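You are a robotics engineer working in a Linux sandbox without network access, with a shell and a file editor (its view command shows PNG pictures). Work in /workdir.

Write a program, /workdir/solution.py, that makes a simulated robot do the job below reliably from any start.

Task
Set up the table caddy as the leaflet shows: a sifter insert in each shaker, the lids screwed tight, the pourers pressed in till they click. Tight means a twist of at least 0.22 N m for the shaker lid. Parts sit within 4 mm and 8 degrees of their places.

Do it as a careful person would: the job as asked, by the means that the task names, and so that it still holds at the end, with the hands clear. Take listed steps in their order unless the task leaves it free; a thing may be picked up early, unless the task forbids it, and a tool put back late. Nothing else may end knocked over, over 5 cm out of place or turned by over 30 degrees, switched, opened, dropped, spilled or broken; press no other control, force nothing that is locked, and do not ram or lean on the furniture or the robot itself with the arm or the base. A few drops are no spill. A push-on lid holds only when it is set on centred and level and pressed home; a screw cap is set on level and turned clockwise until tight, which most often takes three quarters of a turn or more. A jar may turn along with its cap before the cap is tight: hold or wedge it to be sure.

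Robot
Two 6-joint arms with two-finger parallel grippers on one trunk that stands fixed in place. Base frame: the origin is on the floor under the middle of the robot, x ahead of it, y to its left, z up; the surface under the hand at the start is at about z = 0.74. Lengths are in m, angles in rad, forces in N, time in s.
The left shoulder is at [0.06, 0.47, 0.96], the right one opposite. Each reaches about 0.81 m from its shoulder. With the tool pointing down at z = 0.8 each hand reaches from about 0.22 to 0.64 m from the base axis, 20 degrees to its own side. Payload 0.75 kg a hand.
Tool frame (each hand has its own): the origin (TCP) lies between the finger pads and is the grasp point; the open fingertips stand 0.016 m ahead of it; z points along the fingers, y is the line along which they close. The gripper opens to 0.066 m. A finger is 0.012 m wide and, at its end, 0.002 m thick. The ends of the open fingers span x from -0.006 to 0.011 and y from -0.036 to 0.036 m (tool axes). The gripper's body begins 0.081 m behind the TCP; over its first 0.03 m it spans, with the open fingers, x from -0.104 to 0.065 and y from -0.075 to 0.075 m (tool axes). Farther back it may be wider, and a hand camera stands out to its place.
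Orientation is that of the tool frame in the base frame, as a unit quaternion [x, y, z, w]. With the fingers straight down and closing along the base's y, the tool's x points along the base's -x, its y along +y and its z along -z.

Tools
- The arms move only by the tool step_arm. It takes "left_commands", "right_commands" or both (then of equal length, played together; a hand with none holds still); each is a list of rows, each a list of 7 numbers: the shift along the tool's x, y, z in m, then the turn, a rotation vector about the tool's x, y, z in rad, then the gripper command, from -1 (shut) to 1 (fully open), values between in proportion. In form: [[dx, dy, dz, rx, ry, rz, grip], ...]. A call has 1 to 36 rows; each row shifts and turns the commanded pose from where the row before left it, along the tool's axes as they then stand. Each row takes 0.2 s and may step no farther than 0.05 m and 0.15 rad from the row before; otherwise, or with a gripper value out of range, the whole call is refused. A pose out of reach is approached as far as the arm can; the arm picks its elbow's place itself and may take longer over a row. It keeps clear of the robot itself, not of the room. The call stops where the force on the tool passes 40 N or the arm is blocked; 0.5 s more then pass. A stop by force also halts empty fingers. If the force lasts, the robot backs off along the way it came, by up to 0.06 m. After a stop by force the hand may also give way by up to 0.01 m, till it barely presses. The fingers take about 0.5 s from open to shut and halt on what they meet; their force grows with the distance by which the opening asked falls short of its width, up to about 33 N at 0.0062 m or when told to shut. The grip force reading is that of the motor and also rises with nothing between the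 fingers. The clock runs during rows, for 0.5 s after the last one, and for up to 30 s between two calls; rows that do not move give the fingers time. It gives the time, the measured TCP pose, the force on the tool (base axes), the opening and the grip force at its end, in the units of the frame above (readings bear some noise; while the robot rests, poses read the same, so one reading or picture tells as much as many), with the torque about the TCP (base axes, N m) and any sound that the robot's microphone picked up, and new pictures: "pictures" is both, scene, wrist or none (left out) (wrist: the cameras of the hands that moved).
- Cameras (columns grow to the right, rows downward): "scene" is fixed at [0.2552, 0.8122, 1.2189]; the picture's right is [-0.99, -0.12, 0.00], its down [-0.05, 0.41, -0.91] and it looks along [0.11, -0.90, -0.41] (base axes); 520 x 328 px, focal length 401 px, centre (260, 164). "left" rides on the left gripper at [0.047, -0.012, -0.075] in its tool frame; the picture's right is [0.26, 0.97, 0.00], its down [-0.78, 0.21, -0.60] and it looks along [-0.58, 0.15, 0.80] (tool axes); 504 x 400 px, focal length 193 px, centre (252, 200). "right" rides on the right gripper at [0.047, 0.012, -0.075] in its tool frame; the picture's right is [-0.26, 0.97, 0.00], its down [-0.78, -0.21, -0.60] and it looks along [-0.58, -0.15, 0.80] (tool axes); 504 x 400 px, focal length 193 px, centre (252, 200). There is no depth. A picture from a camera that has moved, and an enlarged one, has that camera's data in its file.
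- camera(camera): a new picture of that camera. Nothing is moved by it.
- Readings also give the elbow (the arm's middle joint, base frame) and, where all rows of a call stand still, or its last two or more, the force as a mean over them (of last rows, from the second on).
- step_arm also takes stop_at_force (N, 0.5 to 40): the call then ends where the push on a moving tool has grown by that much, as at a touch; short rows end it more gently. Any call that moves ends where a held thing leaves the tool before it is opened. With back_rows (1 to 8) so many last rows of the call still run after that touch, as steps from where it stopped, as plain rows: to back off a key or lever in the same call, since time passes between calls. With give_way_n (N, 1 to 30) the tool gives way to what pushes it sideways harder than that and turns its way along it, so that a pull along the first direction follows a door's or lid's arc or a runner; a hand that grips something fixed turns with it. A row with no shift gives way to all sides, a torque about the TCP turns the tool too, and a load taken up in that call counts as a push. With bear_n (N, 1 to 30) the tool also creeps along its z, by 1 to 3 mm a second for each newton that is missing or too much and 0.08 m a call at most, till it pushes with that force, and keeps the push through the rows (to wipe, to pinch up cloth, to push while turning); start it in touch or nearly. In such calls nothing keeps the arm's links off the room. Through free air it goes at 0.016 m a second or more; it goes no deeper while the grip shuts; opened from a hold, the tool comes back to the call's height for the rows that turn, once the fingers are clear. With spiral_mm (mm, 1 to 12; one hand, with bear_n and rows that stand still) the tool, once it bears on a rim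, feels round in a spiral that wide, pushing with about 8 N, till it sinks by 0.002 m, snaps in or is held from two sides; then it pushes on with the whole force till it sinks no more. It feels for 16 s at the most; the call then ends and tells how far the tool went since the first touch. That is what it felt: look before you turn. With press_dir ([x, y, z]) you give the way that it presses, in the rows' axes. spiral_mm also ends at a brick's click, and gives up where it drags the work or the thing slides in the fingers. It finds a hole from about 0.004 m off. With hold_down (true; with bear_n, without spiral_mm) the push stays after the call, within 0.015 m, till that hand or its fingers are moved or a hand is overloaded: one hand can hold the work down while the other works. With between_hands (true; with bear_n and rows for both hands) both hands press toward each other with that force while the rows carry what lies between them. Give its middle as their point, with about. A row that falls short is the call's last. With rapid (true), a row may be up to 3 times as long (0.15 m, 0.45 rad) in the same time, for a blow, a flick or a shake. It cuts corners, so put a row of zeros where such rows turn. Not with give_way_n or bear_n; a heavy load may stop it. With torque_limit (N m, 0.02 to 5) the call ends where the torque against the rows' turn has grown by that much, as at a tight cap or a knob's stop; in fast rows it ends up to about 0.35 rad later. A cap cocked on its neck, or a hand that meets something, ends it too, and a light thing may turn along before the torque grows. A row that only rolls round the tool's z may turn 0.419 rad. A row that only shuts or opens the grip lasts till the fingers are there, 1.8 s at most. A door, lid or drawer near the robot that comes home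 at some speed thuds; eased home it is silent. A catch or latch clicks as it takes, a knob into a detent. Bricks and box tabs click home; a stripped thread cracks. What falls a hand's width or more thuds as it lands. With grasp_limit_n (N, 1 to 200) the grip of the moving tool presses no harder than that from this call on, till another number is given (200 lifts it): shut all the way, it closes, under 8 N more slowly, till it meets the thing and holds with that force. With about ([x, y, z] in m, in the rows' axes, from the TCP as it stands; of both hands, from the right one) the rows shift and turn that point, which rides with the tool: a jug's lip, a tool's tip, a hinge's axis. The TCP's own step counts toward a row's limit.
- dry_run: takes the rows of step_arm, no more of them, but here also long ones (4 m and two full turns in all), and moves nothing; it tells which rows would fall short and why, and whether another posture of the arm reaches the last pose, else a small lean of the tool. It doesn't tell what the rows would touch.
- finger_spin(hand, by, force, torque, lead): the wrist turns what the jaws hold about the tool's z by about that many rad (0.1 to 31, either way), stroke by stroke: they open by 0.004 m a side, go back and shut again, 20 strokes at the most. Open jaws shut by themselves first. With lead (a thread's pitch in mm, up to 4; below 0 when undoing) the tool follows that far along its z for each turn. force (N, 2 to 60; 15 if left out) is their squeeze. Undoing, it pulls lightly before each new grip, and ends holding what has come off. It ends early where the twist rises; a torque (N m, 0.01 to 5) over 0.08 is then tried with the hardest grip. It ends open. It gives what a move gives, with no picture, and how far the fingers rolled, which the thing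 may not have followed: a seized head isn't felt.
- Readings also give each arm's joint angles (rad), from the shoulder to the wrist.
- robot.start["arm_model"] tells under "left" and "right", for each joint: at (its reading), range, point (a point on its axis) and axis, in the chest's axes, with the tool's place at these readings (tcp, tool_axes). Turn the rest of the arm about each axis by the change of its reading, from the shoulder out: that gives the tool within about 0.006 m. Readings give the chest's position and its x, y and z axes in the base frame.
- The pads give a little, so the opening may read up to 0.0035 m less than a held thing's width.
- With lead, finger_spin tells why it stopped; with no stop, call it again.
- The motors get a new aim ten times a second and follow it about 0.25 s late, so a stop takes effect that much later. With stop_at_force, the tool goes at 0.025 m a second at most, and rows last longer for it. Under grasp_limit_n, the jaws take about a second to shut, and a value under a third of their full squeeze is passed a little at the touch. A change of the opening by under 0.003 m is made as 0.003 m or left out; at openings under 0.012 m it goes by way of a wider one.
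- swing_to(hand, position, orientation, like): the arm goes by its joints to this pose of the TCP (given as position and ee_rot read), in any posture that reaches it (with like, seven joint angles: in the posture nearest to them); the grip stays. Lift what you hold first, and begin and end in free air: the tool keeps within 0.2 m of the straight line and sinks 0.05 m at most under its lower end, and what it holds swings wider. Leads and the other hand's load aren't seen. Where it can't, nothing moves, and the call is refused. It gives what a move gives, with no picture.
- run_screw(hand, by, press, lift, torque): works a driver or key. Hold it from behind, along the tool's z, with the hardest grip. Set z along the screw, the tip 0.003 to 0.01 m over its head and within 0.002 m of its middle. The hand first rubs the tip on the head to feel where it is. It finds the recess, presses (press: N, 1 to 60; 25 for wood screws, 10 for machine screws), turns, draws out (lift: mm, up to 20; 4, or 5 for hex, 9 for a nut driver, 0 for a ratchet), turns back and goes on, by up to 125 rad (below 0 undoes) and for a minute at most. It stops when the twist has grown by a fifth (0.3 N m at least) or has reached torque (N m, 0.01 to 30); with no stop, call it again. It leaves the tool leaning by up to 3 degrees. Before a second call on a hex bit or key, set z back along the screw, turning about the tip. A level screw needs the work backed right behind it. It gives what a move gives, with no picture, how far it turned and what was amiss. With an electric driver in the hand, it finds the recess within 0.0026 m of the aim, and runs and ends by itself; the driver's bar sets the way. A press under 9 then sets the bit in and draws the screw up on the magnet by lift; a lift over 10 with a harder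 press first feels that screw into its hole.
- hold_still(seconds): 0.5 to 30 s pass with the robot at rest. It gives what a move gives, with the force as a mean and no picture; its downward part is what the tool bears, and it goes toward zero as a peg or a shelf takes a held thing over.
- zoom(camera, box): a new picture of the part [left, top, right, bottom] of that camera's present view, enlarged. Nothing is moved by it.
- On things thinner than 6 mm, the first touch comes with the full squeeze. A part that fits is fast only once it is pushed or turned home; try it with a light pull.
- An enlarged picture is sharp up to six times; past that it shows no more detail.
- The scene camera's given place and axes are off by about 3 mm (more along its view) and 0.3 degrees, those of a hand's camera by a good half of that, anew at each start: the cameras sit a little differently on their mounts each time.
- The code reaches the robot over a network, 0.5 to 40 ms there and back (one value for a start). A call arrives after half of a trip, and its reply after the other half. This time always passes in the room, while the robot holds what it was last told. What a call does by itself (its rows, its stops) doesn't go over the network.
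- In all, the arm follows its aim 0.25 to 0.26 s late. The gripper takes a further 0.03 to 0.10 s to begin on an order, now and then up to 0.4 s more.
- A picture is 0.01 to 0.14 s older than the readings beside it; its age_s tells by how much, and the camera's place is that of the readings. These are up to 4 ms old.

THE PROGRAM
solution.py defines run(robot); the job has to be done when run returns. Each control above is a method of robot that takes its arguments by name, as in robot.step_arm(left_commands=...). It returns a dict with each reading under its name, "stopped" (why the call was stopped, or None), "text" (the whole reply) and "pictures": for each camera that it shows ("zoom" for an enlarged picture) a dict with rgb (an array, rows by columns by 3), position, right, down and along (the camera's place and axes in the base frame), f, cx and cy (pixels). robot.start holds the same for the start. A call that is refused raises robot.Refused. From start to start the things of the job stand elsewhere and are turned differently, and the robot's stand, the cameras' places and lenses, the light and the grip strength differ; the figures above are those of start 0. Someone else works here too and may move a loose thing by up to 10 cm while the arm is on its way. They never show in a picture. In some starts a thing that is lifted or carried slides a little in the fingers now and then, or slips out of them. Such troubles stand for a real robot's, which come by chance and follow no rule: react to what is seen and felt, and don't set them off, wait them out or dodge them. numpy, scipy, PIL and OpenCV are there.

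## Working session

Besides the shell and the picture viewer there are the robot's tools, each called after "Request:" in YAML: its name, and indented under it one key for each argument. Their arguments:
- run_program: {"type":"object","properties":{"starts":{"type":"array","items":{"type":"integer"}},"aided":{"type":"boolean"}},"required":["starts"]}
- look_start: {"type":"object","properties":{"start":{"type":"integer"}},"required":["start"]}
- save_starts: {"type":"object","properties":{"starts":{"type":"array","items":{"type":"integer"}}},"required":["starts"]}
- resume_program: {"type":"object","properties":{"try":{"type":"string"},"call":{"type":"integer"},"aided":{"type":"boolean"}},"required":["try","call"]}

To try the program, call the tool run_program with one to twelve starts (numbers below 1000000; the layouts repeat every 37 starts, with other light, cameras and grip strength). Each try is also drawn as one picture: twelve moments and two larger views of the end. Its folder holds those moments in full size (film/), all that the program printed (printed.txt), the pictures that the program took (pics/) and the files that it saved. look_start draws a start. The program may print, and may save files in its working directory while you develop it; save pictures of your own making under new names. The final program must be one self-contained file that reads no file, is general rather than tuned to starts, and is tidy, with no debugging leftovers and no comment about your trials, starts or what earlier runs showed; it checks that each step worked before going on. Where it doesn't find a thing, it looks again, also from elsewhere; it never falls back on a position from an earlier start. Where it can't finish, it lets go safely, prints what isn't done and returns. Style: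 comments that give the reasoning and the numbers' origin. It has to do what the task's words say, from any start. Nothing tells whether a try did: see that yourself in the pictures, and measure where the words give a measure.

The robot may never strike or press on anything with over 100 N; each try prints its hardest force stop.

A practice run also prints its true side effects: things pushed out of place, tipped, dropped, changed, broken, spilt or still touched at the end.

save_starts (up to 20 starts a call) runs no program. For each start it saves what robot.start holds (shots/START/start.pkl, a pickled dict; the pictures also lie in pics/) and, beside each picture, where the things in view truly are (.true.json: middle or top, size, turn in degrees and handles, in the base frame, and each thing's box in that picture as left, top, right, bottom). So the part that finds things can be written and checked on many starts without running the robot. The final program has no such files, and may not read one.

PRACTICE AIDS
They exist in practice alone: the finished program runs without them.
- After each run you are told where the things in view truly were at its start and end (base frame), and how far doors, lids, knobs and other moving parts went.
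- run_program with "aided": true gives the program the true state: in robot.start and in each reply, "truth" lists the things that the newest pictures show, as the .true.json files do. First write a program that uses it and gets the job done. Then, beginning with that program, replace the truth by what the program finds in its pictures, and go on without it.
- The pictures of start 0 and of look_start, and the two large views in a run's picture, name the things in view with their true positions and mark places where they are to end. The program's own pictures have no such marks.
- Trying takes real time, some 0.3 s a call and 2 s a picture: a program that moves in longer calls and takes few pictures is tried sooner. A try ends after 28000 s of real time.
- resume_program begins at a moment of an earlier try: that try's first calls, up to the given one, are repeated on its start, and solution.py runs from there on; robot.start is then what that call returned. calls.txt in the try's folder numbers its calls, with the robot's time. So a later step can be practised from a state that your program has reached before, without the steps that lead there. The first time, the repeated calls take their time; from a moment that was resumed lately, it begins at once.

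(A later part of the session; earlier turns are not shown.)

```bash
cd /workdir; ls runs | tail -20; grep -n "TROUBLE\|LEG\|held\|ADRIFT\|grip" runs/048*/log.txt | head -80
```

```text
045_start149
045_start150
045_start152
045_start153
045_start154
045_start156
046_start147
047_start159
047_start160
047_start161
047_start162
047_start163
047_start164
047_start165
047_start166
047_start167
047_start168
047_start169
047_start170
048_start162
3:535 0 LEG insert right 1.078 0.036 0.01311 0.45 [0.389 0.093 0.761] cheese [0.437 -0.151 0.833]
9:549 611 grip 0.0346 0.036 [1.1 -0.1 0.1 0.1 -0.0 -0.1]
11:552 617 !! step_arm stopped in row 11 (right hand): the held thing left the tool; the commanded pose is now the measured one thud
12:552 617 TROUBLE stopped in row 11 (right hand): the held thing left the tool; the commanded pose is now the measured one
71:828 894 LEG insert left 1.388 0.036 0.01389 -0.6 [0.466 0.075 0.762] oregano [0.436 -0.081 0.833]
77:841 912 grip 0.0346 0.036 [1.4 -2.8 3.1 -0.4 -0.2 0.0]
79:847 919 held 0.8086 [-0.7 0.2 0.8 -0.0 -0.1 -0.0] 0.0346
92:876 958 LEG insert left 3.16 0.036 0.01227 0.3 [0.583 0.169 0.757] None [0.355 0.086 0.754]
98:889 975 grip 0.035 0.036 [1.7 -0.6 0.5 -0.1 -0.3 -0.2]
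100:895 982 held 0.594 [-3.7 0.7 1.9 0.0 0.1 -0.0] 0.035
104:903 988 LEG insert right 0.54 0.036 0.01227 0.3 [0.353 0.075 0.758] cheese [0.436 -0.152 0.833]
110:918 1020 grip 0.0346 0.036 [0.5 1.9 -0.5 0.4 -0.1 0.1]
112:924 1029 held 0.5345 [-2.8 -0.3 -1.4 -0.2 -9.0 0.1] 0.0346
121:940 1046 LEG insert left 4.3 0.036 0.0157 1.05 [0.612 0.240 0.758] None [0.354 0.092 0.763]
127:953 1063 grip 0.035 0.036 [0.5 -0.4 -0.1 -0.1 -0.2 0.1]
129:959 1070 held 0.6514 [-0.6 1.3 -0.1 0.1 -0.8 -0.1] 0.035
133:967 1077 LEG insert right 0.1427 0.036 0.01227 0.3 [0.354 0.088 0.761] salt [0.434 -0.220 0.833]
139:980 1095 grip 0.0346 0.036 [1.5 1.9 0.9 0.5 -0.2 -0.0]
141:986 1104 held 0.4629 [1.0 0.1 0.6 -0.0 0.3 0.0] 0.0346
150:1001 1118 LEG lid left 0.04 0.046 0.012 0.3 [0.302 -0.030 0.765] chilli flakes [0.432 -0.011 0.835]
156:1014 1136 grip 0.0441 0.046 [-0.0 -1.6 -0.2 -0.2 0.1 -0.3]
158:1020 1143 held 0.6878 [-0.6 -0.2 0.3 -0.1 -1.3 0.0] 0.0441
194:1105 1293 LEG lid left 0.441 0.046 0.012 0.6 [0.305 0.197 0.765] oregano [0.434 -0.080 0.835]
200:1118 1314 grip 0.0441 0.046 [-0.3 1.1 -0.6 -0.1 0.1 0.1]
202:1124 1322 held 0.6422 [-0.9 -0.1 -0.2 0.1 -0.4 -0.0] 0.0437
227:1180 1422 LEG lid left 3.206 0.046 0.012 0.15 [0.350 0.290 0.765] None [0.341 0.022 0.754]
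233:1193 1439 grip 0.0437 0.046 [0.8 0.5 -0.4 0.1 -0.3 0.0]
235:1199 1452 held 0.693 [-2.3 -0.4 0.3 -0.0 -0.6 0.0] 0.0437
239:1207 1459 LEG lid right 0.3585 0.046 0.012 0.15 [0.338 0.022 0.764] cheese [0.434 -0.151 0.835]
245:1221 1484 grip 0.0445 0.046 [-0.4 -0.2 -1.5 -0.2 0.1 -0.1]
247:1227 1490 held 0.7355 [-0.1 -0.0 -0.7 0.1 -0.0 -0.0] 0.0441
276:1307 1653 TROUBLE the lid has not taken the thread
278:1307 1653 LEG lid right 0.04 0.046 0.012 0.3 [0.434 -0.150 0.846] cheese [0.434 -0.151 0.835]
283:1318 1664 grip 0.0441 0.046 [-0.1 -0.9 -2.2 -0.2 -0.0 -0.2]
285:1323 1668 held 0.7039 [0.9 -0.2 -3.3 0.2 0.5 -0.1] 0.0441
313:1402 1830 TROUBLE the lid has not taken the thread
315:1402 1830 LEG lid right 0.04 0.046 0.012 0.3 [0.434 -0.150 0.846] cheese [0.435 -0.151 0.835]
320:1413 1840 grip 0.0441 0.046 [-0.2 0.5 -0.6 0.0 -0.1 -0.1]
322:1418 1845 held 0.726 [0.8 0.6 -1.4 0.1 0.5 -0.0] 0.0437
351:1498 2005 TROUBLE the lid has not taken the thread
353:1498 2005 LEG lid right 0.04 0.046 0.012 0.3 [0.435 -0.150 0.846] cheese [0.434 -0.151 0.835]
358:1509 2015 grip 0.0441 0.046 [-0.5 0.5 0.5 0.0 -0.1 0.2]
360:1514 2020 held 0.6541 [0.8 0.5 -1.5 0.2 0.5 -0.1] 0.0441
389:1594 2179 TROUBLE the lid has not taken the thread
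391:1594 2179 LEG lid right 0.04 0.046 0.012 0.3 [0.434 -0.150 0.846] cheese [0.434 -0.151 0.835]
396:1605 2190 grip 0.0445 0.046 [0.0 0.1 -0.5 -0.2 -0.1 -0.1]
398:1610 2194 held 0.7044 [0.8 0.1 -1.9 -0.1 0.5 0.1] 0.0445
426:1689 2352 TROUBLE the lid has not taken the thread
428:1689 2352 LEG lid right 0.04 0.046 0.012 0.3 [0.434 -0.150 0.846] cheese [0.434 -0.151 0.835]
433:1700 2368 grip 0.0441 0.046 [0.1 -0.3 -0.1 0.3 0.0 -0.0]
435:1706 2378 held 0.7755 [1.4 0.3 -1.6 0.1 0.1 -0.1] 0.0441
463:1785 2543 TROUBLE the lid has not taken the thread
465:1785 2543 LEG lid right 0.04 0.046 0.012 0.3 [0.434 -0.150 0.846] cheese [0.435 -0.151 0.835]
470:1796 2553 grip 0.0437 0.046 [0.2 0.7 0.2 0.0 -0.1 -0.2]
472:1801 2557 held 0.75 [0.5 0.5 -1.2 0.1 0.6 -0.0] 0.0437
501:1881 2723 TROUBLE the lid has not taken the thread
503:1881 2723 LEG lid right 0.04 0.046 0.012 0.3 [0.435 -0.150 0.846] cheese [0.435 -0.151 0.835]
508:1892 2734 grip 0.0441 0.046 [0.5 -0.5 -1.2 -0.1 -0.2 -0.2]
510:1897 2738 held 0.7213 [1.2 0.2 -4.1 0.2 1.9 -0.1] 0.0441
538:1976 2898 TROUBLE the lid has not taken the thread
540:1976 2898 LEG lid right 0.04 0.046 0.012 0.3 [0.435 -0.150 0.846] cheese [0.435 -0.151 0.835]
545:1987 2908 grip 0.0441 0.046 [-0.3 0.4 -0.6 -0.1 -0.1 0.1]
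547:1992 2913 held 0.7053 [0.9 -0.0 -2.3 -0.1 0.3 0.0] 0.0441
575:2071 3074 TROUBLE the lid has not taken the thread
577:2071 3074 LEG lid right 0.04 0.046 0.012 0.3 [0.435 -0.150 0.846] cheese [0.435 -0.151 0.835]
582:2082 3084 grip 0.0441 0.046 [-0.1 -1.0 -0.2 -0.1 -0.0 0.0]
584:2087 3088 held 0.6983 [1.2 0.2 -2.2 0.1 -0.1 -0.0] 0.0441
613:2167 3251 TROUBLE the lid has not taken the thread
615:2167 3251 LEG lid right 0.04 0.046 0.012 0.3 [0.435 -0.150 0.846] cheese [0.435 -0.151 0.835]
620:2178 3262 grip 0.0441 0.046 [-0.1 -1.2 -0.6 0.2 -0.2 -0.0]
622:2183 3266 held 0.7315 [0.2 0.5 -1.6 0.1 0.4 -0.0] 0.0441
650:2262 3426 TROUBLE the lid has not taken the thread
652:2262 3426 LEG lid right 0.04 0.046 0.012 0.3 [0.435 -0.149 0.846] cheese [0.434 -0.150 0.835]
657:2273 3437 grip 0.0437 0.046 [0.3 -0.4 0.0 -0.1 0.0 -0.1]
659:2278 3441 held 0.6982 [-0.2 0.3 -1.9 -0.1 -0.6 0.0] 0.0437
688:2358 3600 TROUBLE the lid has not taken the thread
690:2358 3600 LEG lid right 0.04 0.046 0.012 0.3 [0.435 -0.150 0.846] cheese [0.435 -0.151 0.835]
695:2369 3610 grip 0.0445 0.046 [0.0 0.5 -0.3 0.0 0.3 -0.0]
697:2374 3615 held 0.7682 [0.1 0.2 -2.4 0.1 0.4 -0.0] 0.0445
725:2453 3772 TROUBLE the lid has not taken the thread
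```

```bash
cd /workdir; awk '$1+0>=1 {print}' runs/048_start162/log.txt | tail -150 | cut -c1-190 | head -120
```

```text
3035 4516 way 1 [1.0]
3041 4520 way 1 [0.4]
3047 4525 way 2 [1.0, 0.4]
3054 4531 way 2 [0.4, 1.0]
3061 4539 way 1 [1.0]
3067 4542 way 1 [1.0]
3073 4546 way 1 [1.0]
3079 4550 way 1 [1.0]
3085 4554 way 1 [1.0]
3091 4557 way 1 [1.0]
3097 4561 way 1 [1.0]
3103 4564 way 2 [1.0, 0.4]
3110 4573 way 2 [0.4, 1.0]
3117 4583 way 1 [1.0]
3123 4587 way 1 [1.0]
3129 4591 way 1 [1.0]
3131 4597 way 1 [1.0]
3137 4601 way 1 [1.0]
3143 4605 way 1 [1.0]
3149 4608 way 2 [1.0, 0.4]
3156 4615 way 1 [0.4]
3162 4621 way 1 [1.0]
3168 4625 way 1 [1.0]
3174 4628 way 1 [1.0]
3180 4632 way 1 [1.0]
3186 4636 way 1 [1.0]
3192 4640 way 1 [1.0]
3198 4644 way 1 [1.0]
3204 4647 way 2 [1.0, 0.4]
3211 4656 way 2 [0.4, 1.0]
3218 4666 way 1 [1.0]
3224 4670 way 1 [1.0]
3229 4673 found 19 ['chilli oil']
3229 4673 ck cpu 72
3230 4687 way 1 [1.0]
3232 4693 way 1 [1.0]
3238 4698 way 1 [1.0]
3244 4702 way 1 [0.4]
3250 4707 way 2 [1.0, 0.4]
3257 4713 way 2 [0.4, 1.0]
3264 4720 way 1 [1.0]
3270 4724 way 1 [1.0]
3276 4727 way 1 [1.0]
3282 4731 way 1 [1.0]
3288 4735 way 1 [1.0]
3294 4738 way 1 [1.0]
3300 4742 way 1 [1.0]
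3306 4746 way 2 [1.0, 0.4]
3313 4754 way 2 [0.4, 1.0]
3320 4763 way 1 [1.0]
3326 4767 way 1 [1.0]
3332 4771 way 1 [1.0]
3334 4777 way 1 [1.0]
3340 4781 way 1 [1.0]
3346 4785 way 1 [1.0]
3352 4789 way 2 [1.0, 0.4]
3359 4794 way 1 [0.4]
3365 4800 way 1 [1.0]
3371 4804 way 1 [1.0]
3377 4808 way 1 [1.0]
3383 4812 way 1 [1.0]
3389 4816 way 1 [1.0]
3395 4819 way 1 [1.0]
3401 4823 way 1 [1.0]
3407 4827 way 2 [1.0, 0.4]
3414 4835 way 2 [0.4, 1.0]
3421 4844 way 1 [1.0]
3427 4848 way 1 [1.0]
3432 4851 faint chilli oil 0.6151 [0.603 0.480 0.801]
3433 4859 way 1 [1.0]
3435 4865 way 1 [1.0]
3439 4869 way 1 [1.0]
3443 4874 way 2 [1.0, 1.0]
3447 4880 faint chilli oil 0.5947 [0.596 0.487 0.767]
3448 4881 way 1 [1.0]
3452 4889 way 1 [1.0]
3456 4894 way 1 [1.0]
3459 4902 faint chilli oil 0.5647 [0.638 0.478 0.768]
3460 4904 way 1 [1.0]
3464 4911 way 1 [1.0]
3468 4918 way 1 [1.0]
3471 4923 found 19 ['chilli oil']
3471 4923 ck cpu 90
3471 4923 ck cpu 90
3471 4923 LEG pourer right 2.289 0.0242 0.024 0.6 [0.378 -0.396 0.790] olive oil [0.505 -0.011 0.866]
3472 4932 way 1 [1.0]
3474 4935 way 1 [1.0]
3477 4940 votes 1.719 [1.4] 0.7876
3477 4940 confirm pourer 0.6548 [0.6 0.6 0.2 -0.0 -0.0 1.2]
3480 4943 votes 1.719 [0.3 0.5] 0.8684
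3480 4943 confirm pourer 0.6545 [-0.1 -0.4 0.4 0.0 -0.0 0.2]
3482 4945 at [0.4 0.1 -1.3 -0.1 -0.2 0.1]
3484 4947 grip 0.0156 0.0242 [2.0 -2.1 0.9 -0.0 -0.3 -0.8]
3486 4949 way 2 [1.0, 1.0]
3490 4955 held 0.461 [-1.1 0.6 -0.7 -2.2 -0.6 -2.1] 0.0232
3492 4956 caddy 0.5232 [0.0 0.6 0.2 0.1 0.0 0.1]
3494 4958  dip [0.8 -0.4 -1.3 -0.2 -0.0 0.1] 0.2768
3496 4960  up [1.3 0.1 -5.5]
3497 4961  in [-0.5 0.2 -11.3] [1.2, -0.1, 4.5]
3498 4961  in [-0.4 0.1 -14.2] [1.2, 1.3, 4.4]
3499 4962  press 4 [-0.1 1.3 2.8 0.5 0.1 -0.3] None
3500 4963 !! step_arm None snap
3500 4963  press 10 [-0.6 0.6 1.7 0.4 -0.1 -0.2] snap
3501 4964  press 16 [-0.5 0.4 1.7 0.3 -0.0 -0.1] None
3505 4968 ck cpu 91
3506 4969 way 1 [1.0]
3510 4973 way 1 [1.0]
3514 4978 way 1 [1.0]
3517 4985 votes 5.157 [5.2 3.7 6.4] 0.7817
3517 4985 POINT olive oil 0.6549 -5.215 right
3518 4986 way 1 [1.0]
3521 4992 caddy 0.4596 [0.9 0.0 0.4 -0.4 0.2 -0.3]
3523 4995 at [-0.7 0.6 0.1 -0.1 -0.3 0.1]
3525 4997 grip 0.0236 0.0242 [0.8 1.2 0.2 0.2 -0.2 -0.1]
3530 5002 ck cpu 91
3531 5003 way 1 [1.0]
3535 5008 way 1 [1.0]
3539 5013 way 1 [1.0]
3542 5019 votes 3.438 [1.5 0.4 2.5] 0.8099
3542 5019 POINT olive oil 0.6656 -1.521 right
```

```bash
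cd /workdir; awk '$1+0>=2540 && $1+0<=2760' runs/048_start162/log.txt | grep -v " way " | cut -c1-200 | head -90
```

```text
2541 3860 grip 0.0008 0.002 [0.6 0.8 0.3 -0.1 -0.1 0.2]
2547 3866 held 0.6617 [-0.3 0.5 0.1 0.1 0.1 0.1] 0.0008
2549 3867 caddy 0.6375 [0.5 -0.5 2.3 -0.2 0.1 0.2]
2551 3869  dip [-0.8 0.1 -0.7 -0.3 0.0 0.3] 0.9604
2552 3870  dip [-0.7 0.0 0.3 -0.3 0.0 0.3] 0.7902
2554 3875  up [0.4 1.1 -7.0]
2555 3876  in [0.6 0.4 -10.4] [-9.3, -3.8, 2.0]
2556 3877  in [0.0 1.4 -19.0] [2.0, 0.7, 4.0]
2562 3881 caddy 0.6595 [-0.0 0.3 2.4 0.0 0.3 0.3]
2570 3887 SEATED card card 0.7966 [0.4 1.7 -1.7 0.0 0.3 -0.1]
2570 3887 ck cpu 27
2570 3887 ck cpu 27
2570 3887 LEG chilli oil right 0.04 0.045 0.073 0.3 [0.548 -0.325 0.817] chilli oil [0.506 -0.081 0.762]
2574 3894 confirm chilli oil 0.6548 [0.9 0.4 -1.3 0.0 -0.0 -0.8]
2577 3897 confirm chilli oil 0.6888 [0.0 0.0 0.2 0.0 -0.0 0.4]
2579 3899 at [-0.6 0.5 -0.3 0.1 -0.2 -0.2]
2581 3902 grip 0.0445 0.045 [1.2 0.2 0.5 0.0 -0.4 0.2]
2585 3911 ADRIFT [8.6 2.0 20.6 1.1 -2.6 0.9] [4.6 23.8 15.4 14.9 10.6 15.5]
2588 3912 held 0.2368 [0.8 0.1 -0.1 -0.0 0.4 0.3] 0.0247
2590 3914 caddy 0.5398 [-0.4 0.9 1.1 -0.2 0.2 -0.0]
2591 3915 ADRIFT [9.9 3.1 35.2 2.1 -3.5 0.6] [4.7 47.3 18.1 15.0 6.5 10.4]
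2593 3917  dip [11.1 5.2 44.1 2.7 -4.0 0.7] 10.91
2595 3920  up [12.4 16.7 43.8]
2596 3921  in [8.7 22.9 39.1] [-16.7, -15.4, 25.2]
2597 3923  wiggle [4.1 23.5 38.2]
2599 3926 ADRIFT [-1.0 9.4 18.3 1.7 -1.5 0.8] [-11.6 23.6 12.3 -2.5 5.0 1.8]
2602 3928 held 0.1857 [0.9 -0.6 0.2 0.3 -0.2 -0.2] 0.0251
2604 3929 caddy 0.5433 [-0.0 0.2 0.9 -0.2 0.3 0.1]
2605 3931 ADRIFT [4.5 8.5 34.9 2.3 -3.1 0.9] [-7.0 46.5 19.7 9.1 2.9 5.2]
2607 3932  dip [7.3 10.6 43.8 2.8 -4.3 1.3] 16.68
2609 3935  up [9.9 20.6 43.8]
2610 3937  in [7.5 23.3 38.1] [-16.8, -14.5, 25.6]
2611 3939  wiggle [-1.2 28.3 35.6]
2613 3942 ADRIFT [-5.4 14.0 18.4 2.0 -1.4 1.3] [-21.3 25.3 9.8 -6.2 7.7 2.2]
2616 3944 held 0.2851 [5.2 0.7 6.5 -0.4 0.1 -0.0] 0.0247
2618 3945 caddy 0.7104 [0.5 0.1 1.0 -0.5 0.4 0.3]
2619 3946 ADRIFT [-2.3 13.4 26.3 2.2 -2.5 1.4] [-19.6 37.2 9.9 5.7 12.1 -0.0]
2621 3948  dip [-0.0 15.5 35.6 2.5 -3.4 1.5] 21.37
2623 3951  up [1.0 24.7 35.2]
2624 3953  in [-20.3 36.8 4.1] [-10.1, -1.3, 9.2]
2625 3955  wiggle [-20.7 34.7 6.8]
2626 3957 !! step_arm stopped in row 5 (right hand): the held thing left the tool; the commanded pose is now the measured one None
2626 3957 TROUBLE stopped in row 5 (right hand): the held thing left the tool; the commanded pose is now the measured one
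2659 3999 still chilli oil 0.1546
2659 3999 faint chilli oil 1.472 [0.486 -0.030 0.807]
2676 4028 REFOUND chilli oil [0.486 -0.028 0.805] [-0.022 0.025 -0.067] 0.04616
2676 4028 ck cpu 34
2676 4028 LEG vinegar right 0.4066 0.045 0.073 0.6 [0.297 -0.347 0.816] vinegar [0.507 -0.150 0.762]
2681 4038 confirm vinegar 0.7444 [-0.8 2.1 -0.5 -0.0 0.0 0.1]
2684 4041 confirm vinegar 0.755 [-0.3 -0.4 0.4 -0.0 0.0 0.8]
2686 4043 at [-0.4 0.7 0.6 -0.2 -0.1 0.0]
2688 4046 grip 0.0445 0.045 [-0.7 0.7 -0.4 -0.1 0.2 -0.0]
2695 4056 held 0.707 [0.5 0.1 -0.4 0.5 -1.3 0.2] 0.0445
2697 4058 caddy 0.7079 [-0.9 -0.3 1.5 0.1 -0.3 0.7]
2699 4060  dip [-1.0 -2.0 -1.8 -0.2 0.4 -0.4] 0.3471
2701 4063  up [-1.2 -0.6 -8.5]
2702 4064  in [-0.6 -0.8 -14.1] [-7.8, -6.8, 1.4]
2703 4065  in [0.8 0.7 -18.7] [-1.9, 1.0, 6.4]
2709 4070 caddy 0.6472 [0.3 0.2 1.5 -0.2 -0.2 -0.7]
2711 4071 SEATED vinegar vinegar 0.7404 [0.8 -0.0 1.0 -0.3 0.8 -1.1]
2711 4071 ck cpu 36
2711 4071 LEG olive oil right 8.402 0.045 0.038 2.4 [0.595 -0.663 0.768] None [0.355 0.130 0.776]
2716 4079 confirm olive oil 0.4921 [1.8 5.0 -0.3 -0.0 0.0 1.6]
2719 4081 confirm olive oil 0.3958 [-0.2 -0.8 -0.4 -0.0 0.0 0.5]
2721 4083 at [2.1 0.6 0.2 0.4 0.2 0.0]
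2723 4086 grip 0.0448 0.045 [2.2 1.0 -1.6 0.1 -0.0 0.1]
2730 4103 held 0.5574 [-0.3 0.5 3.5 -0.6 -0.1 -0.6] 0.0448
2732 4105 down [0.9 1.9 0.9 0.3 -0.3 0.0]
2738 4110 confirm olive oil 0.5871 [-1.0 1.7 0.2 -0.0 -0.0 -3.0]
2738 4110 ck cpu 38
2738 4110 LEG olive oil left 5.127 0.045 0.073 0.6 [0.359 0.194 0.777] None [0.347 0.071 0.754]
2745 4129 confirm olive oil 0.3411 [-3.1 0.1 0.5 -0.0 0.0 0.6]
2748 4132 confirm olive oil 0.3559 [-1.0 -0.1 -0.3 -0.0 -0.0 0.6]
2750 4134 at [-0.7 0.2 -0.9 0.4 -0.2 0.1]
2752 4136 grip 0.0445 0.045 [0.7 0.6 0.0 0.1 -0.2 0.1]
2758 4147 held 0.6253 [-1.0 1.3 -1.1 -0.1 -0.3 0.4] 0.0445
2760 4149 down [-0.6 -0.8 2.0 -0.3 0.4 0.6]
```

```bash
cd /workdir; grep -h "!! .*left the tool" runs/04[237]*/log.txt | wc -l; for d in runs/04[237]*; do grep -B3 -A1 "!! .*left the tool" $d/log.txt | grep -v " way " | cut -c1-150 | sed "s|^|$(basename $d) |"; done | head -120
```

```text
17
042_start135 217 198 at [-0.1 -1.2 -0.2 0.3 0.2 0.1]
042_start135 219 200 grip 0.0445 0.045 [1.2 -1.6 0.2 -0.6 -0.1 -0.3]
042_start135 222 204 !! step_arm stopped in row 1 (left hand): the held thing left the tool; the commanded pose is now the measured one None
042_start135 222 204 TROUBLE stopped in row 1 (left hand): the held thing left the tool; the commanded pose is now the measured one
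042_start135 --
042_start135 1571 1934 confirm pourer 0.5811 [-3.1 -0.5 0.4 -0.0 0.0 6.2]
042_start135 1574 1936 confirm pourer 0.6029 [-0.2 -0.2 -1.3 0.0 0.0 4.5]
042_start135 1576 1938 at [-0.8 1.0 -0.9 -0.2 0.0 -0.2]
042_start135 1577 1940 !! step_arm stopped in row 1 (left hand): the held thing left the tool; the commanded pose is now the measured one None
042_start135 1577 1940 TROUBLE stopped in row 1 (left hand): the held thing left the tool; the commanded pose is now the measured one
042_start137 876 1147 confirm vinegar 0.7088 [-1.0 0.3 1.3 -0.0 0.0 1.2]
042_start137 878 1150 at [0.1 1.9 -0.7 -0.2 0.2 0.1]
042_start137 880 1152 grip 0.0444 0.045 [-0.0 1.6 0.4 0.4 0.2 -0.0]
042_start137 881 1154 !! step_arm stopped in row 5 (right hand): the held thing left the tool; the commanded pose is now the measured one None
042_start137 881 1154 TROUBLE stopped in row 5 (right hand): the held thing left the tool; the commanded pose is now the measured one
042_start138 1461 1737 at [0.1 1.5 0.9 0.0 0.1 -0.1]
042_start138 1463 1739 grip 0.0286 0.03 [0.6 1.7 -0.9 0.0 -0.4 -0.2]
042_start138 1465 1743 !! step_arm stopped in row 7 (right hand): the held thing left the tool; the commanded pose is now the measured one None
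042_start138 1465 1743 TROUBLE stopped in row 7 (right hand): the held thing left the tool; the commanded pose is now the measured one
042_start143 1281 1616  wiggle [5.6 -0.0 2.9]
042_start143 1281 1616 TROUBLE the pourer does not go in
042_start143 1285 1625 !! step_arm stopped in row 20 (left hand): the held thing left the tool; the commanded pose is now the measured one None
042_start143 1285 1625 TROUBLE stopped in row 20 (left hand): the held thing left the tool; the commanded pose is now the measured one
042_start144 1324 1647 at [0.9 0.3 -0.7 -0.1 0.2 -0.2]
042_start144 1326 1649 grip 0.0221 0.0242 [-0.1 -0.3 -0.8 0.1 0.2 -0.1]
042_start144 1328 1653 !! step_arm stopped in row 5 (right hand): the held thing left the tool; the commanded pose is now the measured one None
042_start144 1328 1653 TROUBLE stopped in row 5 (right hand): the held thing left the tool; the commanded pose is now the measured one
042_start145 299 286 at [-0.2 0.2 -0.5 -0.0 0.3 0.1]
042_start145 301 288 grip 0.0362 0.038 [0.8 0.0 0.1 0.3 0.0 0.2]
042_start145 303 292 !! step_arm stopped in row 5 (left hand): the held thing left the tool; the commanded pose is now the measured one None
042_start145 303 292 TROUBLE stopped in row 5 (left hand): the held thing left the tool; the commanded pose is now the measured one
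042_start146 908 1228 at [0.7 0.1 -0.3 -0.2 0.1 0.1]
042_start146 910 1230 grip 0.0229 0.0244 [0.8 0.4 0.5 -0.2 -0.2 0.4]
042_start146 912 1233 !! step_arm stopped in row 4 (right hand): the held thing left the tool; the commanded pose is now the measured one None
042_start146 912 1233 TROUBLE stopped in row 4 (right hand): the held thing left the tool; the commanded pose is now the measured one
043_start148 943 1256 confirm chilli oil 0.5799 [-0.0 0.2 -0.0 -0.0 -0.0 0.4]
043_start148 945 1258 at [0.2 0.6 -0.8 -0.1 0.1 -0.2]
043_start148 947 1260 grip 0.0446 0.045 [1.7 -0.3 0.7 0.0 -0.2 -0.0]
043_start148 948 1262 !! step_arm stopped in row 5 (right hand): the held thing left the tool; the commanded pose is now the measured one None
043_start148 948 1262 TROUBLE stopped in row 5 (right hand): the held thing left the tool; the commanded pose is now the measured one
043_start151 1340 1748  dip [-4.3 -1.7 2.8 -0.6 0.6 0.1] 3.43
043_start151 1342 1751  up [-1.9 -0.8 2.1]
043_start151 1343 1752  in [3.9 -1.1 1.9] [-8.9, 8.2, 11.9]
043_start151 1344 1754 !! step_arm stopped in row 4 (left hand): the held thing left the tool; the commanded pose is now the measured one None
043_start151 1344 1754 TROUBLE stopped in row 4 (left hand): the held thing left the tool; the commanded pose is now the measured one
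043_start151 --
043_start151 1742 2206 at [-0.2 -0.2 0.4 -0.1 -0.1 -0.3]
043_start151 1744 2208 grip 0.0223 0.0242 [0.7 0.4 -0.3 0.1 -0.2 0.5]
043_start151 1746 2212 !! step_arm stopped in row 4 (right hand): the held thing left the tool; the commanded pose is now the measured one None
043_start151 1746 2212 TROUBLE stopped in row 4 (right hand): the held thing left the tool; the commanded pose is now the measured one
043_start151 1747 2213 !! step_arm stopped in row 1 (right hand): the held thing left the tool; the commanded pose is now the measured one None
043_start151 1747 2213 TROUBLE stopped in row 1 (right hand): the held thing left the tool; the commanded pose is now the measured one
043_start155 1197 1632 confirm vinegar 0.7065 [-0.1 -0.1 0.3 0.0 0.0 -0.1]
043_start155 1199 1634 at [-0.2 0.3 -0.3 -0.1 -0.1 -0.1]
043_start155 1201 1636 grip 0.0232 0.0244 [1.7 0.4 0.8 0.1 -0.5 0.2]
043_start155 1202 1639 !! step_arm stopped in row 5 (right hand): the held thing left the tool; the commanded pose is now the measured one None
043_start155 1202 1639 TROUBLE stopped in row 5 (right hand): the held thing left the tool; the commanded pose is now the measured one
043_start155 --
043_start155 1357 1848 at [-0.2 0.2 -0.8 0.2 -0.3 0.0]
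043_start155 1359 1850 grip 0.0232 0.0244 [1.4 0.3 1.1 0.1 -0.3 -0.1]
043_start155 1361 1853 !! step_arm stopped in row 1 (right hand): the held thing left the tool; the commanded pose is now the measured one None
043_start155 1361 1853 TROUBLE stopped in row 1 (right hand): the held thing left the tool; the commanded pose is now the measured one
047_start162 547 609 at [-0.7 -0.1 -0.5 -0.3 0.2 0.1]
047_start162 549 611 grip 0.0346 0.036 [1.2 1.1 1.0 0.3 0.0 0.0]
047_start162 552 617 !! step_arm stopped in row 11 (right hand): the held thing left the tool; the commanded pose is now the measured one thud
047_start162 552 617 TROUBLE stopped in row 11 (right hand): the held thing left the tool; the commanded pose is now the measured one
047_start168 1970 2352 at [1.1 0.6 -0.7 -0.0 0.2 0.0]
047_start168 1972 2354 grip 0.0129 0.0244 [0.7 1.7 1.3 0.3 -0.3 0.0]
047_start168 1972 2354 TROUBLE the fingers missed the vinegar
047_start168 1973 2355 !! step_arm stopped in row 1 (right hand): the held thing left the tool; the commanded pose is now the measured one None
047_start168 1973 2355 TROUBLE stopped in row 1 (right hand): the held thing left the tool; the commanded pose is now the measured one
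047_start170 365 340 at [0.5 -0.5 -0.7 0.2 -0.2 0.2]
047_start170 367 342 grip 0.0442 0.045 [0.9 -1.1 0.6 -0.1 -0.2 -0.1]
047_start170 370 346 !! step_arm stopped in row 6 (left hand): the held thing left the tool; the commanded pose is now the measured one None
047_start170 370 346 TROUBLE stopped in row 6 (left hand): the held thing left the tool; the commanded pose is now the measured one
```

```bash
cd /workdir; cat src/50_shapes.py
```

```text
# ---------------------------------------------------------------- the parts' shapes
# A shape is a list of short edge pieces. Its frame lies in the middle of its foot, z up.
# Measures are in mm here, taken from close pictures of the parts.

def ring(radius, count=20):
    a = np.arange(count) * 2 * np.pi / count
    return np.c_[np.cos(a), np.sin(a)] * radius * 2 / (1 + np.cos(np.pi / count))


def square(half, corner):
    """A square with rounded corners."""
    return np.array([(half - corner) * np.sqrt(2) * compass((k + 0.5) * np.pi / 2)[:2]
                     + corner * compass((k + j / 2) * np.pi / 2)[:2] for k in range(4) for j in range(3)])


def edge(a, b, normal, outward, paint, weight, beyond=None):
    """Pieces of about 9 mm. A face's edge shows while the face does; the edge between two
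    faces of a round wall (`beyond` is the second) shows where it is the wall's outline."""
    count = max(1, int(round(norm(b - a) / 9)))
    return [(a + (b - a) * (k + 0.5) / count, unit(b - a), normal, outward,
             np.zeros(3) if beyond is None else beyond, paint, weight * norm(b - a) / count)
            for k in range(count)]


def face(corners, paint, weight=1.0, hole=False):
    """A flat face or a mark on one; its corners go anticlockwise seen from outside."""
    corners = np.array(corners, float)
    following = np.roll(corners, -1, 0)
    normal = unit(np.cross(corners, following).sum(0))
    return sum((edge(a, b, normal, np.cross(unit(b - a), normal) * (-1 if hole else 1), paint, weight)
                for a, b in zip(corners, following)), [])


def level(outline, z):
    return np.c_[outline, np.full(len(outline), z)]


def wall(low, high, paint, weight=1.0, rims=(True, True)):
    """The wall between two outlines."""
    along = unit(np.roll(low, -1, 0) - low)
    normals = unit(np.cross(along, high - low))
    pieces = []
    for k, n in enumerate(normals):
        j, rise = (k + 1) % len(low), np.cross(n, along[k])
        pieces += edge(low[k], high[k], n, unit(n + normals[k - 1]), paint, weight, normals[k - 1])
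        if rims[0]:
            pieces += edge(low[k], low[j], n, -rise, paint, weight)
        if rims[1]:
            pieces += edge(high[k], high[j], n, rise, paint, weight)
    return pieces


def block(outline, z0, z1, paint, top=None, weight=1.0):
    low, high = level(outline, z0), level(outline, z1)
    return (wall(low, high, paint, weight, (True, False)) + face(high, top or paint, weight)
            + face(low[::-1], paint, weight))


def marks(left, right, low, high, distance, sides, paint, weight):
    """The same oblong mark on several upright sides, the first of them facing along y."""
    corners = np.array([[distance, left, low], [distance, right, low], [distance, right, high], [distance, left, high]])
    return sum((face(corners @ rot_z(np.pi / 2 + 2 * np.pi * k / sides).T, paint, weight) for k in range(sides)), [])


def tube(radius, z0, z1, paint, weight=1.0, rims=(False, False), count=20):
    return wall(level(ring(radius, count), z0), level(ring(radius, count), z1), paint, weight, rims)


def disc(radius, z, paint, weight=1.0, hole=False, at=(0, 0), count=20):
    return face(level(ring(radius, count) + at, z), paint, weight, hole)


def skyline(radius, z, paint, weight=1.0):
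    """The top rim of a round wall, where it is the part's outline."""
    corners = level(ring(radius), z)
    return sum((edge(a, b, n, unit(n + UP), paint, weight, UP) for a, b in zip(corners, np.roll(corners, -1, 0))
                for n in [np.cross(unit(b - a), UP)]), [])


def bottle_edges(label, contents, label_z, inner, filled, neck_z, height, neck, bore):
    return (marks(-15.3, 15.3, label_z - 8.1, label_z + 8.1, 22.6, 4, label, 2.0)
            + block(square(inner, 3.5), 3, filled, contents, weight=0.7)
            + tube(neck, neck_z, height, "glass", 0.3)
            + disc(neck, height, "glass", 0.3) + disc(bore, height, "glass", 0.3, True))


def insert_edges():
    return (tube(18, 7, 12.2, "white", 0.3, (True, False)) + disc(18.2, 12.5, "white", 0.5) + skyline(18.1, 12.6, "white")
            + disc(2.4, 12.5, "black", 4.0, count=6)
            + tube(14.7, 0, 3, "white", 0.4, (True, False)) + face(level(ring(15), 0)[::-1], "white", 0.5))


def lid_edges():
    return (tube(22.5, 0.5, 19, "black", 1.0, (True, False)) + disc(22.3, 19.6, "lid top")
            + face(level(ring(22.5), 0.5)[::-1], "black"))


def pot_edges():
    return (tube(15, 0, 42.5, "mirror", 0.5, (True, False)) + disc(14.8, 43, "steel")
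            + face(level(ring(14.8), 0)[::-1], "mirror")
            + tube(11, 46, 61, "picks", 1.0, (True, True), 12))


SHEET = np.array([(28, 1), (-28, 1), (-28, -1), (28, -1)])


def card_edges():
    """The sheet above its holder, its red band, and the stem and the bar of its number."""
    return (wall(level(SHEET, 15), level(SHEET, 100), "mirror", 0.7, (False, False)) + face(level(SHEET, 100), "paper", 0.5)
            + marks(-28, 28, 93.2, 100, 1, 2, "red", 1.0)
            + marks(3.3, 11.5, 29.5, 72, 1, 2, "red", 1.0) + marks(-15.5, 15.5, 37, 43.5, 1, 2, "red", 1.0))


def pourer_edges():
    """Its plug, which is narrower at the foot; the collar and its cap; the spout, bent towards x."""
    knee, tip = (level(ring(radius, 8), 0) @ rot_y(bend).T + at
                 for radius, bend, at in [(3.5, 0.25, (0, 0, 47.7)), (2.5, 0.5, (8.2, 0, 63.7))])
    return (wall(level(ring(6.1, 12), 1), level(ring(8.1, 12), 5.6), "black", 1.0, (True, False))
            + tube(8.1, 5.6, 13, "black", count=12) + face(level(ring(6.1, 12), 1)[::-1], "black", 0.5)
            + tube(12.5, 18, 26.5, "black", 1.0, (True, False)) + disc(12.5, 27.5, "black")
            + face(level(ring(12.5), 18)[::-1], "black", 0.5)
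            + disc(8.2, 30.2, "steel", count=12)
            + wall(level(ring(4.5, 8), 32), knee, "mirror", 0.5, (False, False))
            + wall(knee, tip, "mirror", 0.5, (False, False)) + face(tip, "mirror"))


def caddy_edges():
    """The rim of its top and of each pocket."""
    def oblong(x, y, length, width):
        return level((np.array([(-1, -1), (1, -1), (1, 1), (-1, 1)]) * (length / 2, width / 2) + (x, y)) * 1000, 0)
    return face(oblong(0, 0, *CADDY_SIZE), "rim", 0.5) + sum((face(oblong(*p), "wood", hole=True) for p in PLACES.values()), [])


def on_leaflet(left, right, low, high):
    """An oblong on the leaflet, which leans back by 30 degrees; x points away from its reader."""
    return np.array([(v / 2, -u, v * 0.866) for u, v in [(left, low), (right, low), (right, high), (left, high)]])


def leaflet_edges():
    """The sheet, and its dark plan of the caddy."""
    return face(on_leaflet(-212, 212, 3, 303), "paper", 0.3)[::3] + face(on_leaflet(38, 162, 15, 83), "brown")[::2]


# Each paint as close pictures show it: its hue in degrees (the heading of the first two
# `tones`), how widely that strays, the least and the most saturation, and whether it is darker
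# (-1) or lighter (1) than what lies beside it. Glare pales a colour and the board tinges it.
PAINTS = {
    "red": (15, 0.2, 0.3, 3, -1), "flakes": (45, 0.25, 0.15, 3, 0), "red oil": (25, 0.3, 0.08, 3, 0),
    "green": (116, 0.16, 0.25, 3, -1), "oregano": (105, 0.16, 0.1, 3, 0), "olive": (93, 0.1, 0.08, 3, 0),
    "yellow": (77, 0.1, 0.42, 3, -1), "cheese": (85, 0.16, 0.06, 0.5, 0),
    "blue": (230, 0.16, 0.12, 3, -1), "salt": (76, 0.16, -0.15, 0.17, 0),
    "purple": (-29, 0.3, 0.12, 3, -1), "vinegar": (70, 0.16, -0.1, 0.4, 0),
    "white": (56, 0.16, -0.15, 0.16, 1), "black": (62, 0.16, -0.15, 0.6, -1),
    "lid top": (68, 0.16, -0.15, 0.17, 0), "steel": (62, 0.16, -0.15, 0.2, 1),
    "mirror": (70, 0.16, -0.15, 0.7, 0), "picks": (66, 0.1, 0.1, 0.7, 0),
    "paper": (40, 0.16, -0.15, 0.25, 0), "glass": (90, 0.16, -0.3, 0.6, 0),
    "brown": (42, 0.25, 0.05, 3, -1), "wood": (42, 0.25, 0.05, 3, 1), "rim": (42, 0.25, 0.05, 3, 0),
}


def paint_table(paints):
    hue, *rest = np.float32([PAINTS[p] for p in paints]).T
    return np.array([np.cos(np.radians(hue)), np.sin(np.radians(hue)), *rest])


def likeness(colours, c, s, strays, least, most):
    """From 0 to 1: how well colours match a paint, whose hue has this cosine and sine."""
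    along = colours[..., 0] * c + colours[..., 1] * s
    across = (colours[..., 1] * c - colours[..., 0] * s) / (0.035 + strays * abs(along))
    return np.clip(np.minimum(along - least, most - along) * 10 + 0.5, 0, 1) * np.exp(-0.5 * across ** 2)


class Shape:
    def __init__(self, pieces):
        points, along, normal, outward, beyond, paints, weight = zip(*pieces)
        self.along, self.normal, self.outward, self.beyond = np.float32([along, normal, outward, beyond])
        self.points, self.weight = np.float32(points) / 1000, np.float32(weight) / 1000
        self.paints = np.array(paints)
        self.looks, self.tone = np.split(paint_table(paints), [5])
        self.tone = self.tone[0]
        self.outline = self.beyond.any(1)
        self.middle = (self.points.min(0) + self.points.max(0)) / 2

    def squeezed(self, way, share):
        twin = copy.copy(self)
        twin.points = np.float32(self.points - np.outer(self.points @ way, way) * (1 - share))
        return twin

    def showing(self, eyes):
        """How plainly each piece shows from these places (n, 3) in the shape's frame."""
        facing = eyes @ self.normal.T - (self.points * self.normal).sum(1)
        turns_away = facing * (eyes @ self.beyond.T - (self.points * self.beyond).sum(1)) < 0
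        facing /= norm(eyes - self.middle)[:, None]
        return np.where(self.outline, turns_away, np.clip((facing - 0.1) * 2.5, 0, 1))

    def evidence(self, view, poses, straddle):
        """For each pose, the summed match of the pieces that show, and their summed weight.

        A piece matches where its paint lies `straddle` m inside it and another colour outside."""
        local = np.float32(inv(view.T)) @ poses
        weight = self.showing(-np.einsum("kji,kj->ki", local[:, :3, :3], local[:, :3, 3])) * self.weight
        shown = np.flatnonzero(weight)
        k, n = np.divmod(shown, len(self.weight))
        ends = []  # pixels as complex numbers
        for s in (0, straddle):
            points = np.vstack([(self.points + np.float32(s) * self.outward).T, np.ones_like(self.weight)])
            x, y, z = ((local[:, axis] @ points).take(shown) for axis in range(3))
            ends.append((x + 1j * y) * (np.float32(view.f) / np.maximum(z, 1e-4)) + complex(*view.centre))
        across = ends[1] - ends[0]
        across *= np.maximum(1.7 / (abs(across) + 1e-6), 1)  # a picture blurs an edge over 3 pixels
        sides = [uv.view(np.float32).reshape(-1, 2) for uv in (ends[0] - across, ends[0] + across)]
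        weight = weight.take(shown) * sample(view.free, sides[0], True) * sample(view.free, sides[1], True)
        inside, outside = map(view.colours, sides)
        step, tone = inside - outside, self.tone[n]
        contrast = np.hypot(step[:, 0], step[:, 1]) + np.where(tone, tone * step[:, 2], abs(step[:, 2]))
        match = likeness(inside, *self.looks.take(n, 1)) * np.clip(contrast * 4 - 0.15, 0, 1)
        return np.bincount(k, weight * match, len(poses)), np.bincount(k, weight, len(poses))

    def match(self, views, poses, straddle, count=8):
        """From 0 to 1: how well the sharpest few views show this shape at each pose."""
        middles, poses = poses[:, :3, :3] @ self.middle + poses[:, :3, 3], np.float32(poses)
        cells, cell_of = np.unique(np.round(middles / 0.015) @ [1, 1j, 1e-3], return_index=True, return_inverse=True)[1:]
        best = sharpest(views, middles[cells], count)
        good, seen = np.zeros(len(poses)), np.full(len(poses), 0.15 * self.weight.sum())
        batch = 200000 // len(self.weight)
        for view, chosen in zip(views, best):
            used = np.flatnonzero(chosen[cell_of])
            for k in range(0, len(used), batch):
                some = used[k:k + batch]
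                a, b = self.evidence(view, poses[some], straddle)
                good[some] += a
                seen[some] += b
        return good / seen

    def snap(self, view, T, reach):
        """Finds the pieces within `reach` m. Returns them, their pixels, normals and the pixels' size."""
        size, R = view.pixel_size(apply(T, self.middle)), T[:3, :3].T
        n = (self.showing(apply(inv(T), view.eye)[None])[0] > 0.3) & view.sees(apply(T, self.points))
        n &= self.paints != "picks"  # they have no sharp outline
        if reach > 0.0015:
            n &= self.paints != "glass"  # too faint to be told from other edges nearby
        if not n.any():
            return np.zeros((0, 3)), np.zeros((0, 2)), np.zeros((0, 2)), size
        uv, normal, strength = view.snap(apply(T, self.points[n]), self.outward[n] @ R, self.along[n] @ R,
                                         max(reach / size, 1.5), self.tone[n])
        ok = strength > 0.04
        return self.points[n][ok], uv[ok], normal[ok], size

    def fit(self, views, T, sigma, reaches=(0.003, 0.002, 0.001)):
        return fit_edges([(self, T, v) for v in views], apply(T, self.middle), sigma, reaches) @ T


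def fit_edges(members, middle, sigma, reaches=(0.003, 0.002, 0.001), x=np.zeros(6)):
    """The one move that lays the edges of all members (shape, pose, view) on their pictures'.

    sigma tells how far they may shift and turn about `middle`; reaches, how far to look in each round."""
    def move(x):
        return nudged(pose(middle), x) @ pose(-middle)

    def residual(x):
        M = move(x)
        return np.concatenate([((v.project(apply(M @ T, p)) - uv) * normal).sum(1) * size
                               for (_, T, v), (p, uv, normal, size) in zip(members, edges)])

    for reach in reaches:
        edges = [shape.snap(v, move(x) @ T, reach) for shape, T, v in members]
        x = robust_fit(residual, sigma, reach / 2, x)[0]
    return move(x)
```

```bash
cd /workdir; cat dev/sp.py dev/rp.py build.py; ls runs/048_start162 runs/048_start162/pics | head -30; sed -n 1,80p runs/048_start162/log.txt | grep -v " way " | cut -c1-170
```

```text
import sys,glob,cv2,numpy as np,os,functools
@functools.cache
def files(run):
    d='/workdir/runs/'+run;F=sorted((f for f in glob.glob(d+'/pics/*.png') if '/000_' not in f),key=lambda f:int(os.path.basename(f).split('_')[0]))
    C=[int(l.split()[0]) for l in open(d+'/calls.txt') if l.split()[-1] in('zoom','camera')]
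    return dict(zip(C[len(C)-len(F):],F))
def tile(L,c=3,sc=.75):
    c=min(c,len(L));h,w=max(i.shape[0] for i in L),max(i.shape[1] for i in L)+6;W=np.zeros((h*-(-len(L)//c),w*c,3),'u1')
    for k,im in enumerate(L): W[h*(k//c):][:im.shape[0],w*(k%c):w*(k%c)+im.shape[1]]=im
    cv2.imwrite('/workdir/m.png',cv2.resize(W,None,fx=sc,fy=sc,interpolation=cv2.INTER_AREA))
if __name__=='__main__':
    L=[]
    for a in sys.argv[1:]:
        if 'start' in a: run=a;continue
        im=cv2.imread(files(run)[int(a)]);cv2.putText(im,a,(4,16),0,.55,(255,0,255),1);L.append(im)
    tile(L)
from viz import *
import sol,os,re
from sp import files,tile
def ck(run,c):
    n=max(int(f) for f in os.listdir(f'/workdir/runs/{run}/ck') if int(f)<c);return loadck(f'/workdir/runs/{run}/ck/{n}')
def vw(run,c,arm,gap):
    f=files(run)[c];p=json.load(open(f[:-3]+'json'));p['rgb']=np.array(Image.open(f).convert('RGB'))
    v=View(p);v.kin=arm;v.joints=arm.inverse(v.given@inv(arm.mount));v.T=v.true_pose();v.mask_fingers(gap);v.tool=arm.true_pose(v.joints);return v
def legs(run):
    out=[]
    for l in open(f'/workdir/runs/{run}/log.txt'):
        w=l.split()
        if len(w)>2 and w[2]=='LEG':
            m=re.match(r'(\d+) \S+ LEG (.*) (left|right) (\S+) (\S+) (\S+) (\S+) \[(.*?)\] (.*) \[(.*)\]',l);g=m.groups()
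            out.append(dict(c=int(g[0]),kind=KN[g[1]],arm=g[2],w=float(g[4]),z=float(g[5]),lean=float(g[6]),p=np.array(g[7].split(),float),seat=g[8],ev=[]))
        elif out and len(w)>2 and w[0].isdigit(): out[-1]['ev'].append((int(w[0]),w[2],l))
    return out
def over(v,shape,T,col=(255,0,255)):
    im=v.rgb.copy();w=shape.showing(apply(inv(T),v.eye)[None])[0]>.2
    A,B=(v.project(apply(T,shape.points[w]+s*shape.along[w])) for s in(-.001,.001))
    for a,b in zip(A,B): cv2.line(im,tuple(np.clip(a*8,-9e3,9e3).astype(int)),tuple(np.clip(b*8,-9e3,9e3).astype(int)),col,1,cv2.LINE_AA,3)
    return im[...,::-1].copy()
import glob,sys,re
def build(out='solution.py',dev=True,resume=None,extra=()):
    s='\n\n'.join(open(f).read() for f in sorted(glob.glob('/workdir/src/*.py')))
    if dev: s+='\n\n'+open('/workdir/dev/dev.py').read().replace('RESUME=None','RESUME=%r'%resume)+''.join(open(f).read() for f in extra)
    else: s=''.join(l for l in s.splitlines(True) if not l.rstrip().endswith('#D'))
    open('/workdir/'+out,'w').write(s)
if __name__=='__main__':
    build('dev/sol.py');a=sys.argv[1:]
    build('solution.py',a!=['final'],next((x for x in a if '/ck/' in x),None),[x for x in a if x.endswith('.py')])
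runs/048_start162:
calls.txt
ck
film
film.png
log.txt
pics
printed.txt
solution.py

runs/048_start162/pics:
1005_zoom.json
1005_zoom.png
1008_zoom.json
1008_zoom.png
1018_zoom.json
1018_zoom.png
1026_zoom.json
1026_zoom.png
1033_zoom.json
1033_zoom.png
1036_zoom.json
1036_zoom.png
1046_zoom.json
1046_zoom.png
1048_right.json
1048_right.png
1059_right.json
1059_right.png
1061_zoom.json
535 0 ck cpu 1
535 0 ck cpu 1
535 0 LEG insert right 1.078 0.036 0.01311 0.45 [0.389 0.093 0.761] cheese [0.437 -0.151 0.833]
542 604 confirm insert 0.796 [1.1 3.7 0.6 0.0 -0.0 -0.0]
545 607 confirm insert 0.8623 [0.0 0.1 0.1 0.0 -0.0 0.0]
547 609 at [0.4 -0.8 -0.4 -0.2 0.1 0.2]
549 611 grip 0.0346 0.036 [1.1 -0.1 0.1 0.1 -0.0 -0.1]
552 617 !! step_arm stopped in row 11 (right hand): the held thing left the tool; the commanded pose is now the measured one thud
552 617 TROUBLE stopped in row 11 (right hand): the held thing left the tool; the commanded pose is now the measured one
580 645 still insert 0
580 645 faint insert 0.7648 [0.273 -0.141 0.757]
596 678 faint insert 0.7518 [0.275 -0.114 0.758]
612 708 faint insert 0.5565 [0.280 -0.177 0.761]
828 894 found 20 []
828 894 REFOUND insert [0.583 0.169 0.757] [0.149 0.322 -0.326] 1
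828 894 ck cpu 6
828 894 LEG insert left 1.388 0.036 0.01389 -0.6 [0.466 0.075 0.762] oregano [0.436 -0.081 0.833]
834 906 confirm insert 0.7801 [0.8 -1.2 -0.0 0.0 0.0 0.0]
837 908 confirm insert 0.8465 [-0.3 -0.1 -0.2 0.0 -0.0 0.0]
839 910 at [2.3 -2.0 -1.8 0.2 -0.1 0.3]
841 912 grip 0.0346 0.036 [1.4 -2.8 3.1 -0.4 -0.2 0.0]
847 919 held 0.8086 [-0.7 0.2 0.8 -0.0 -0.1 -0.0] 0.0346
849 920 caddy 0.744 [-0.5 -1.0 -0.3 0.8 -0.4 -0.0]
```

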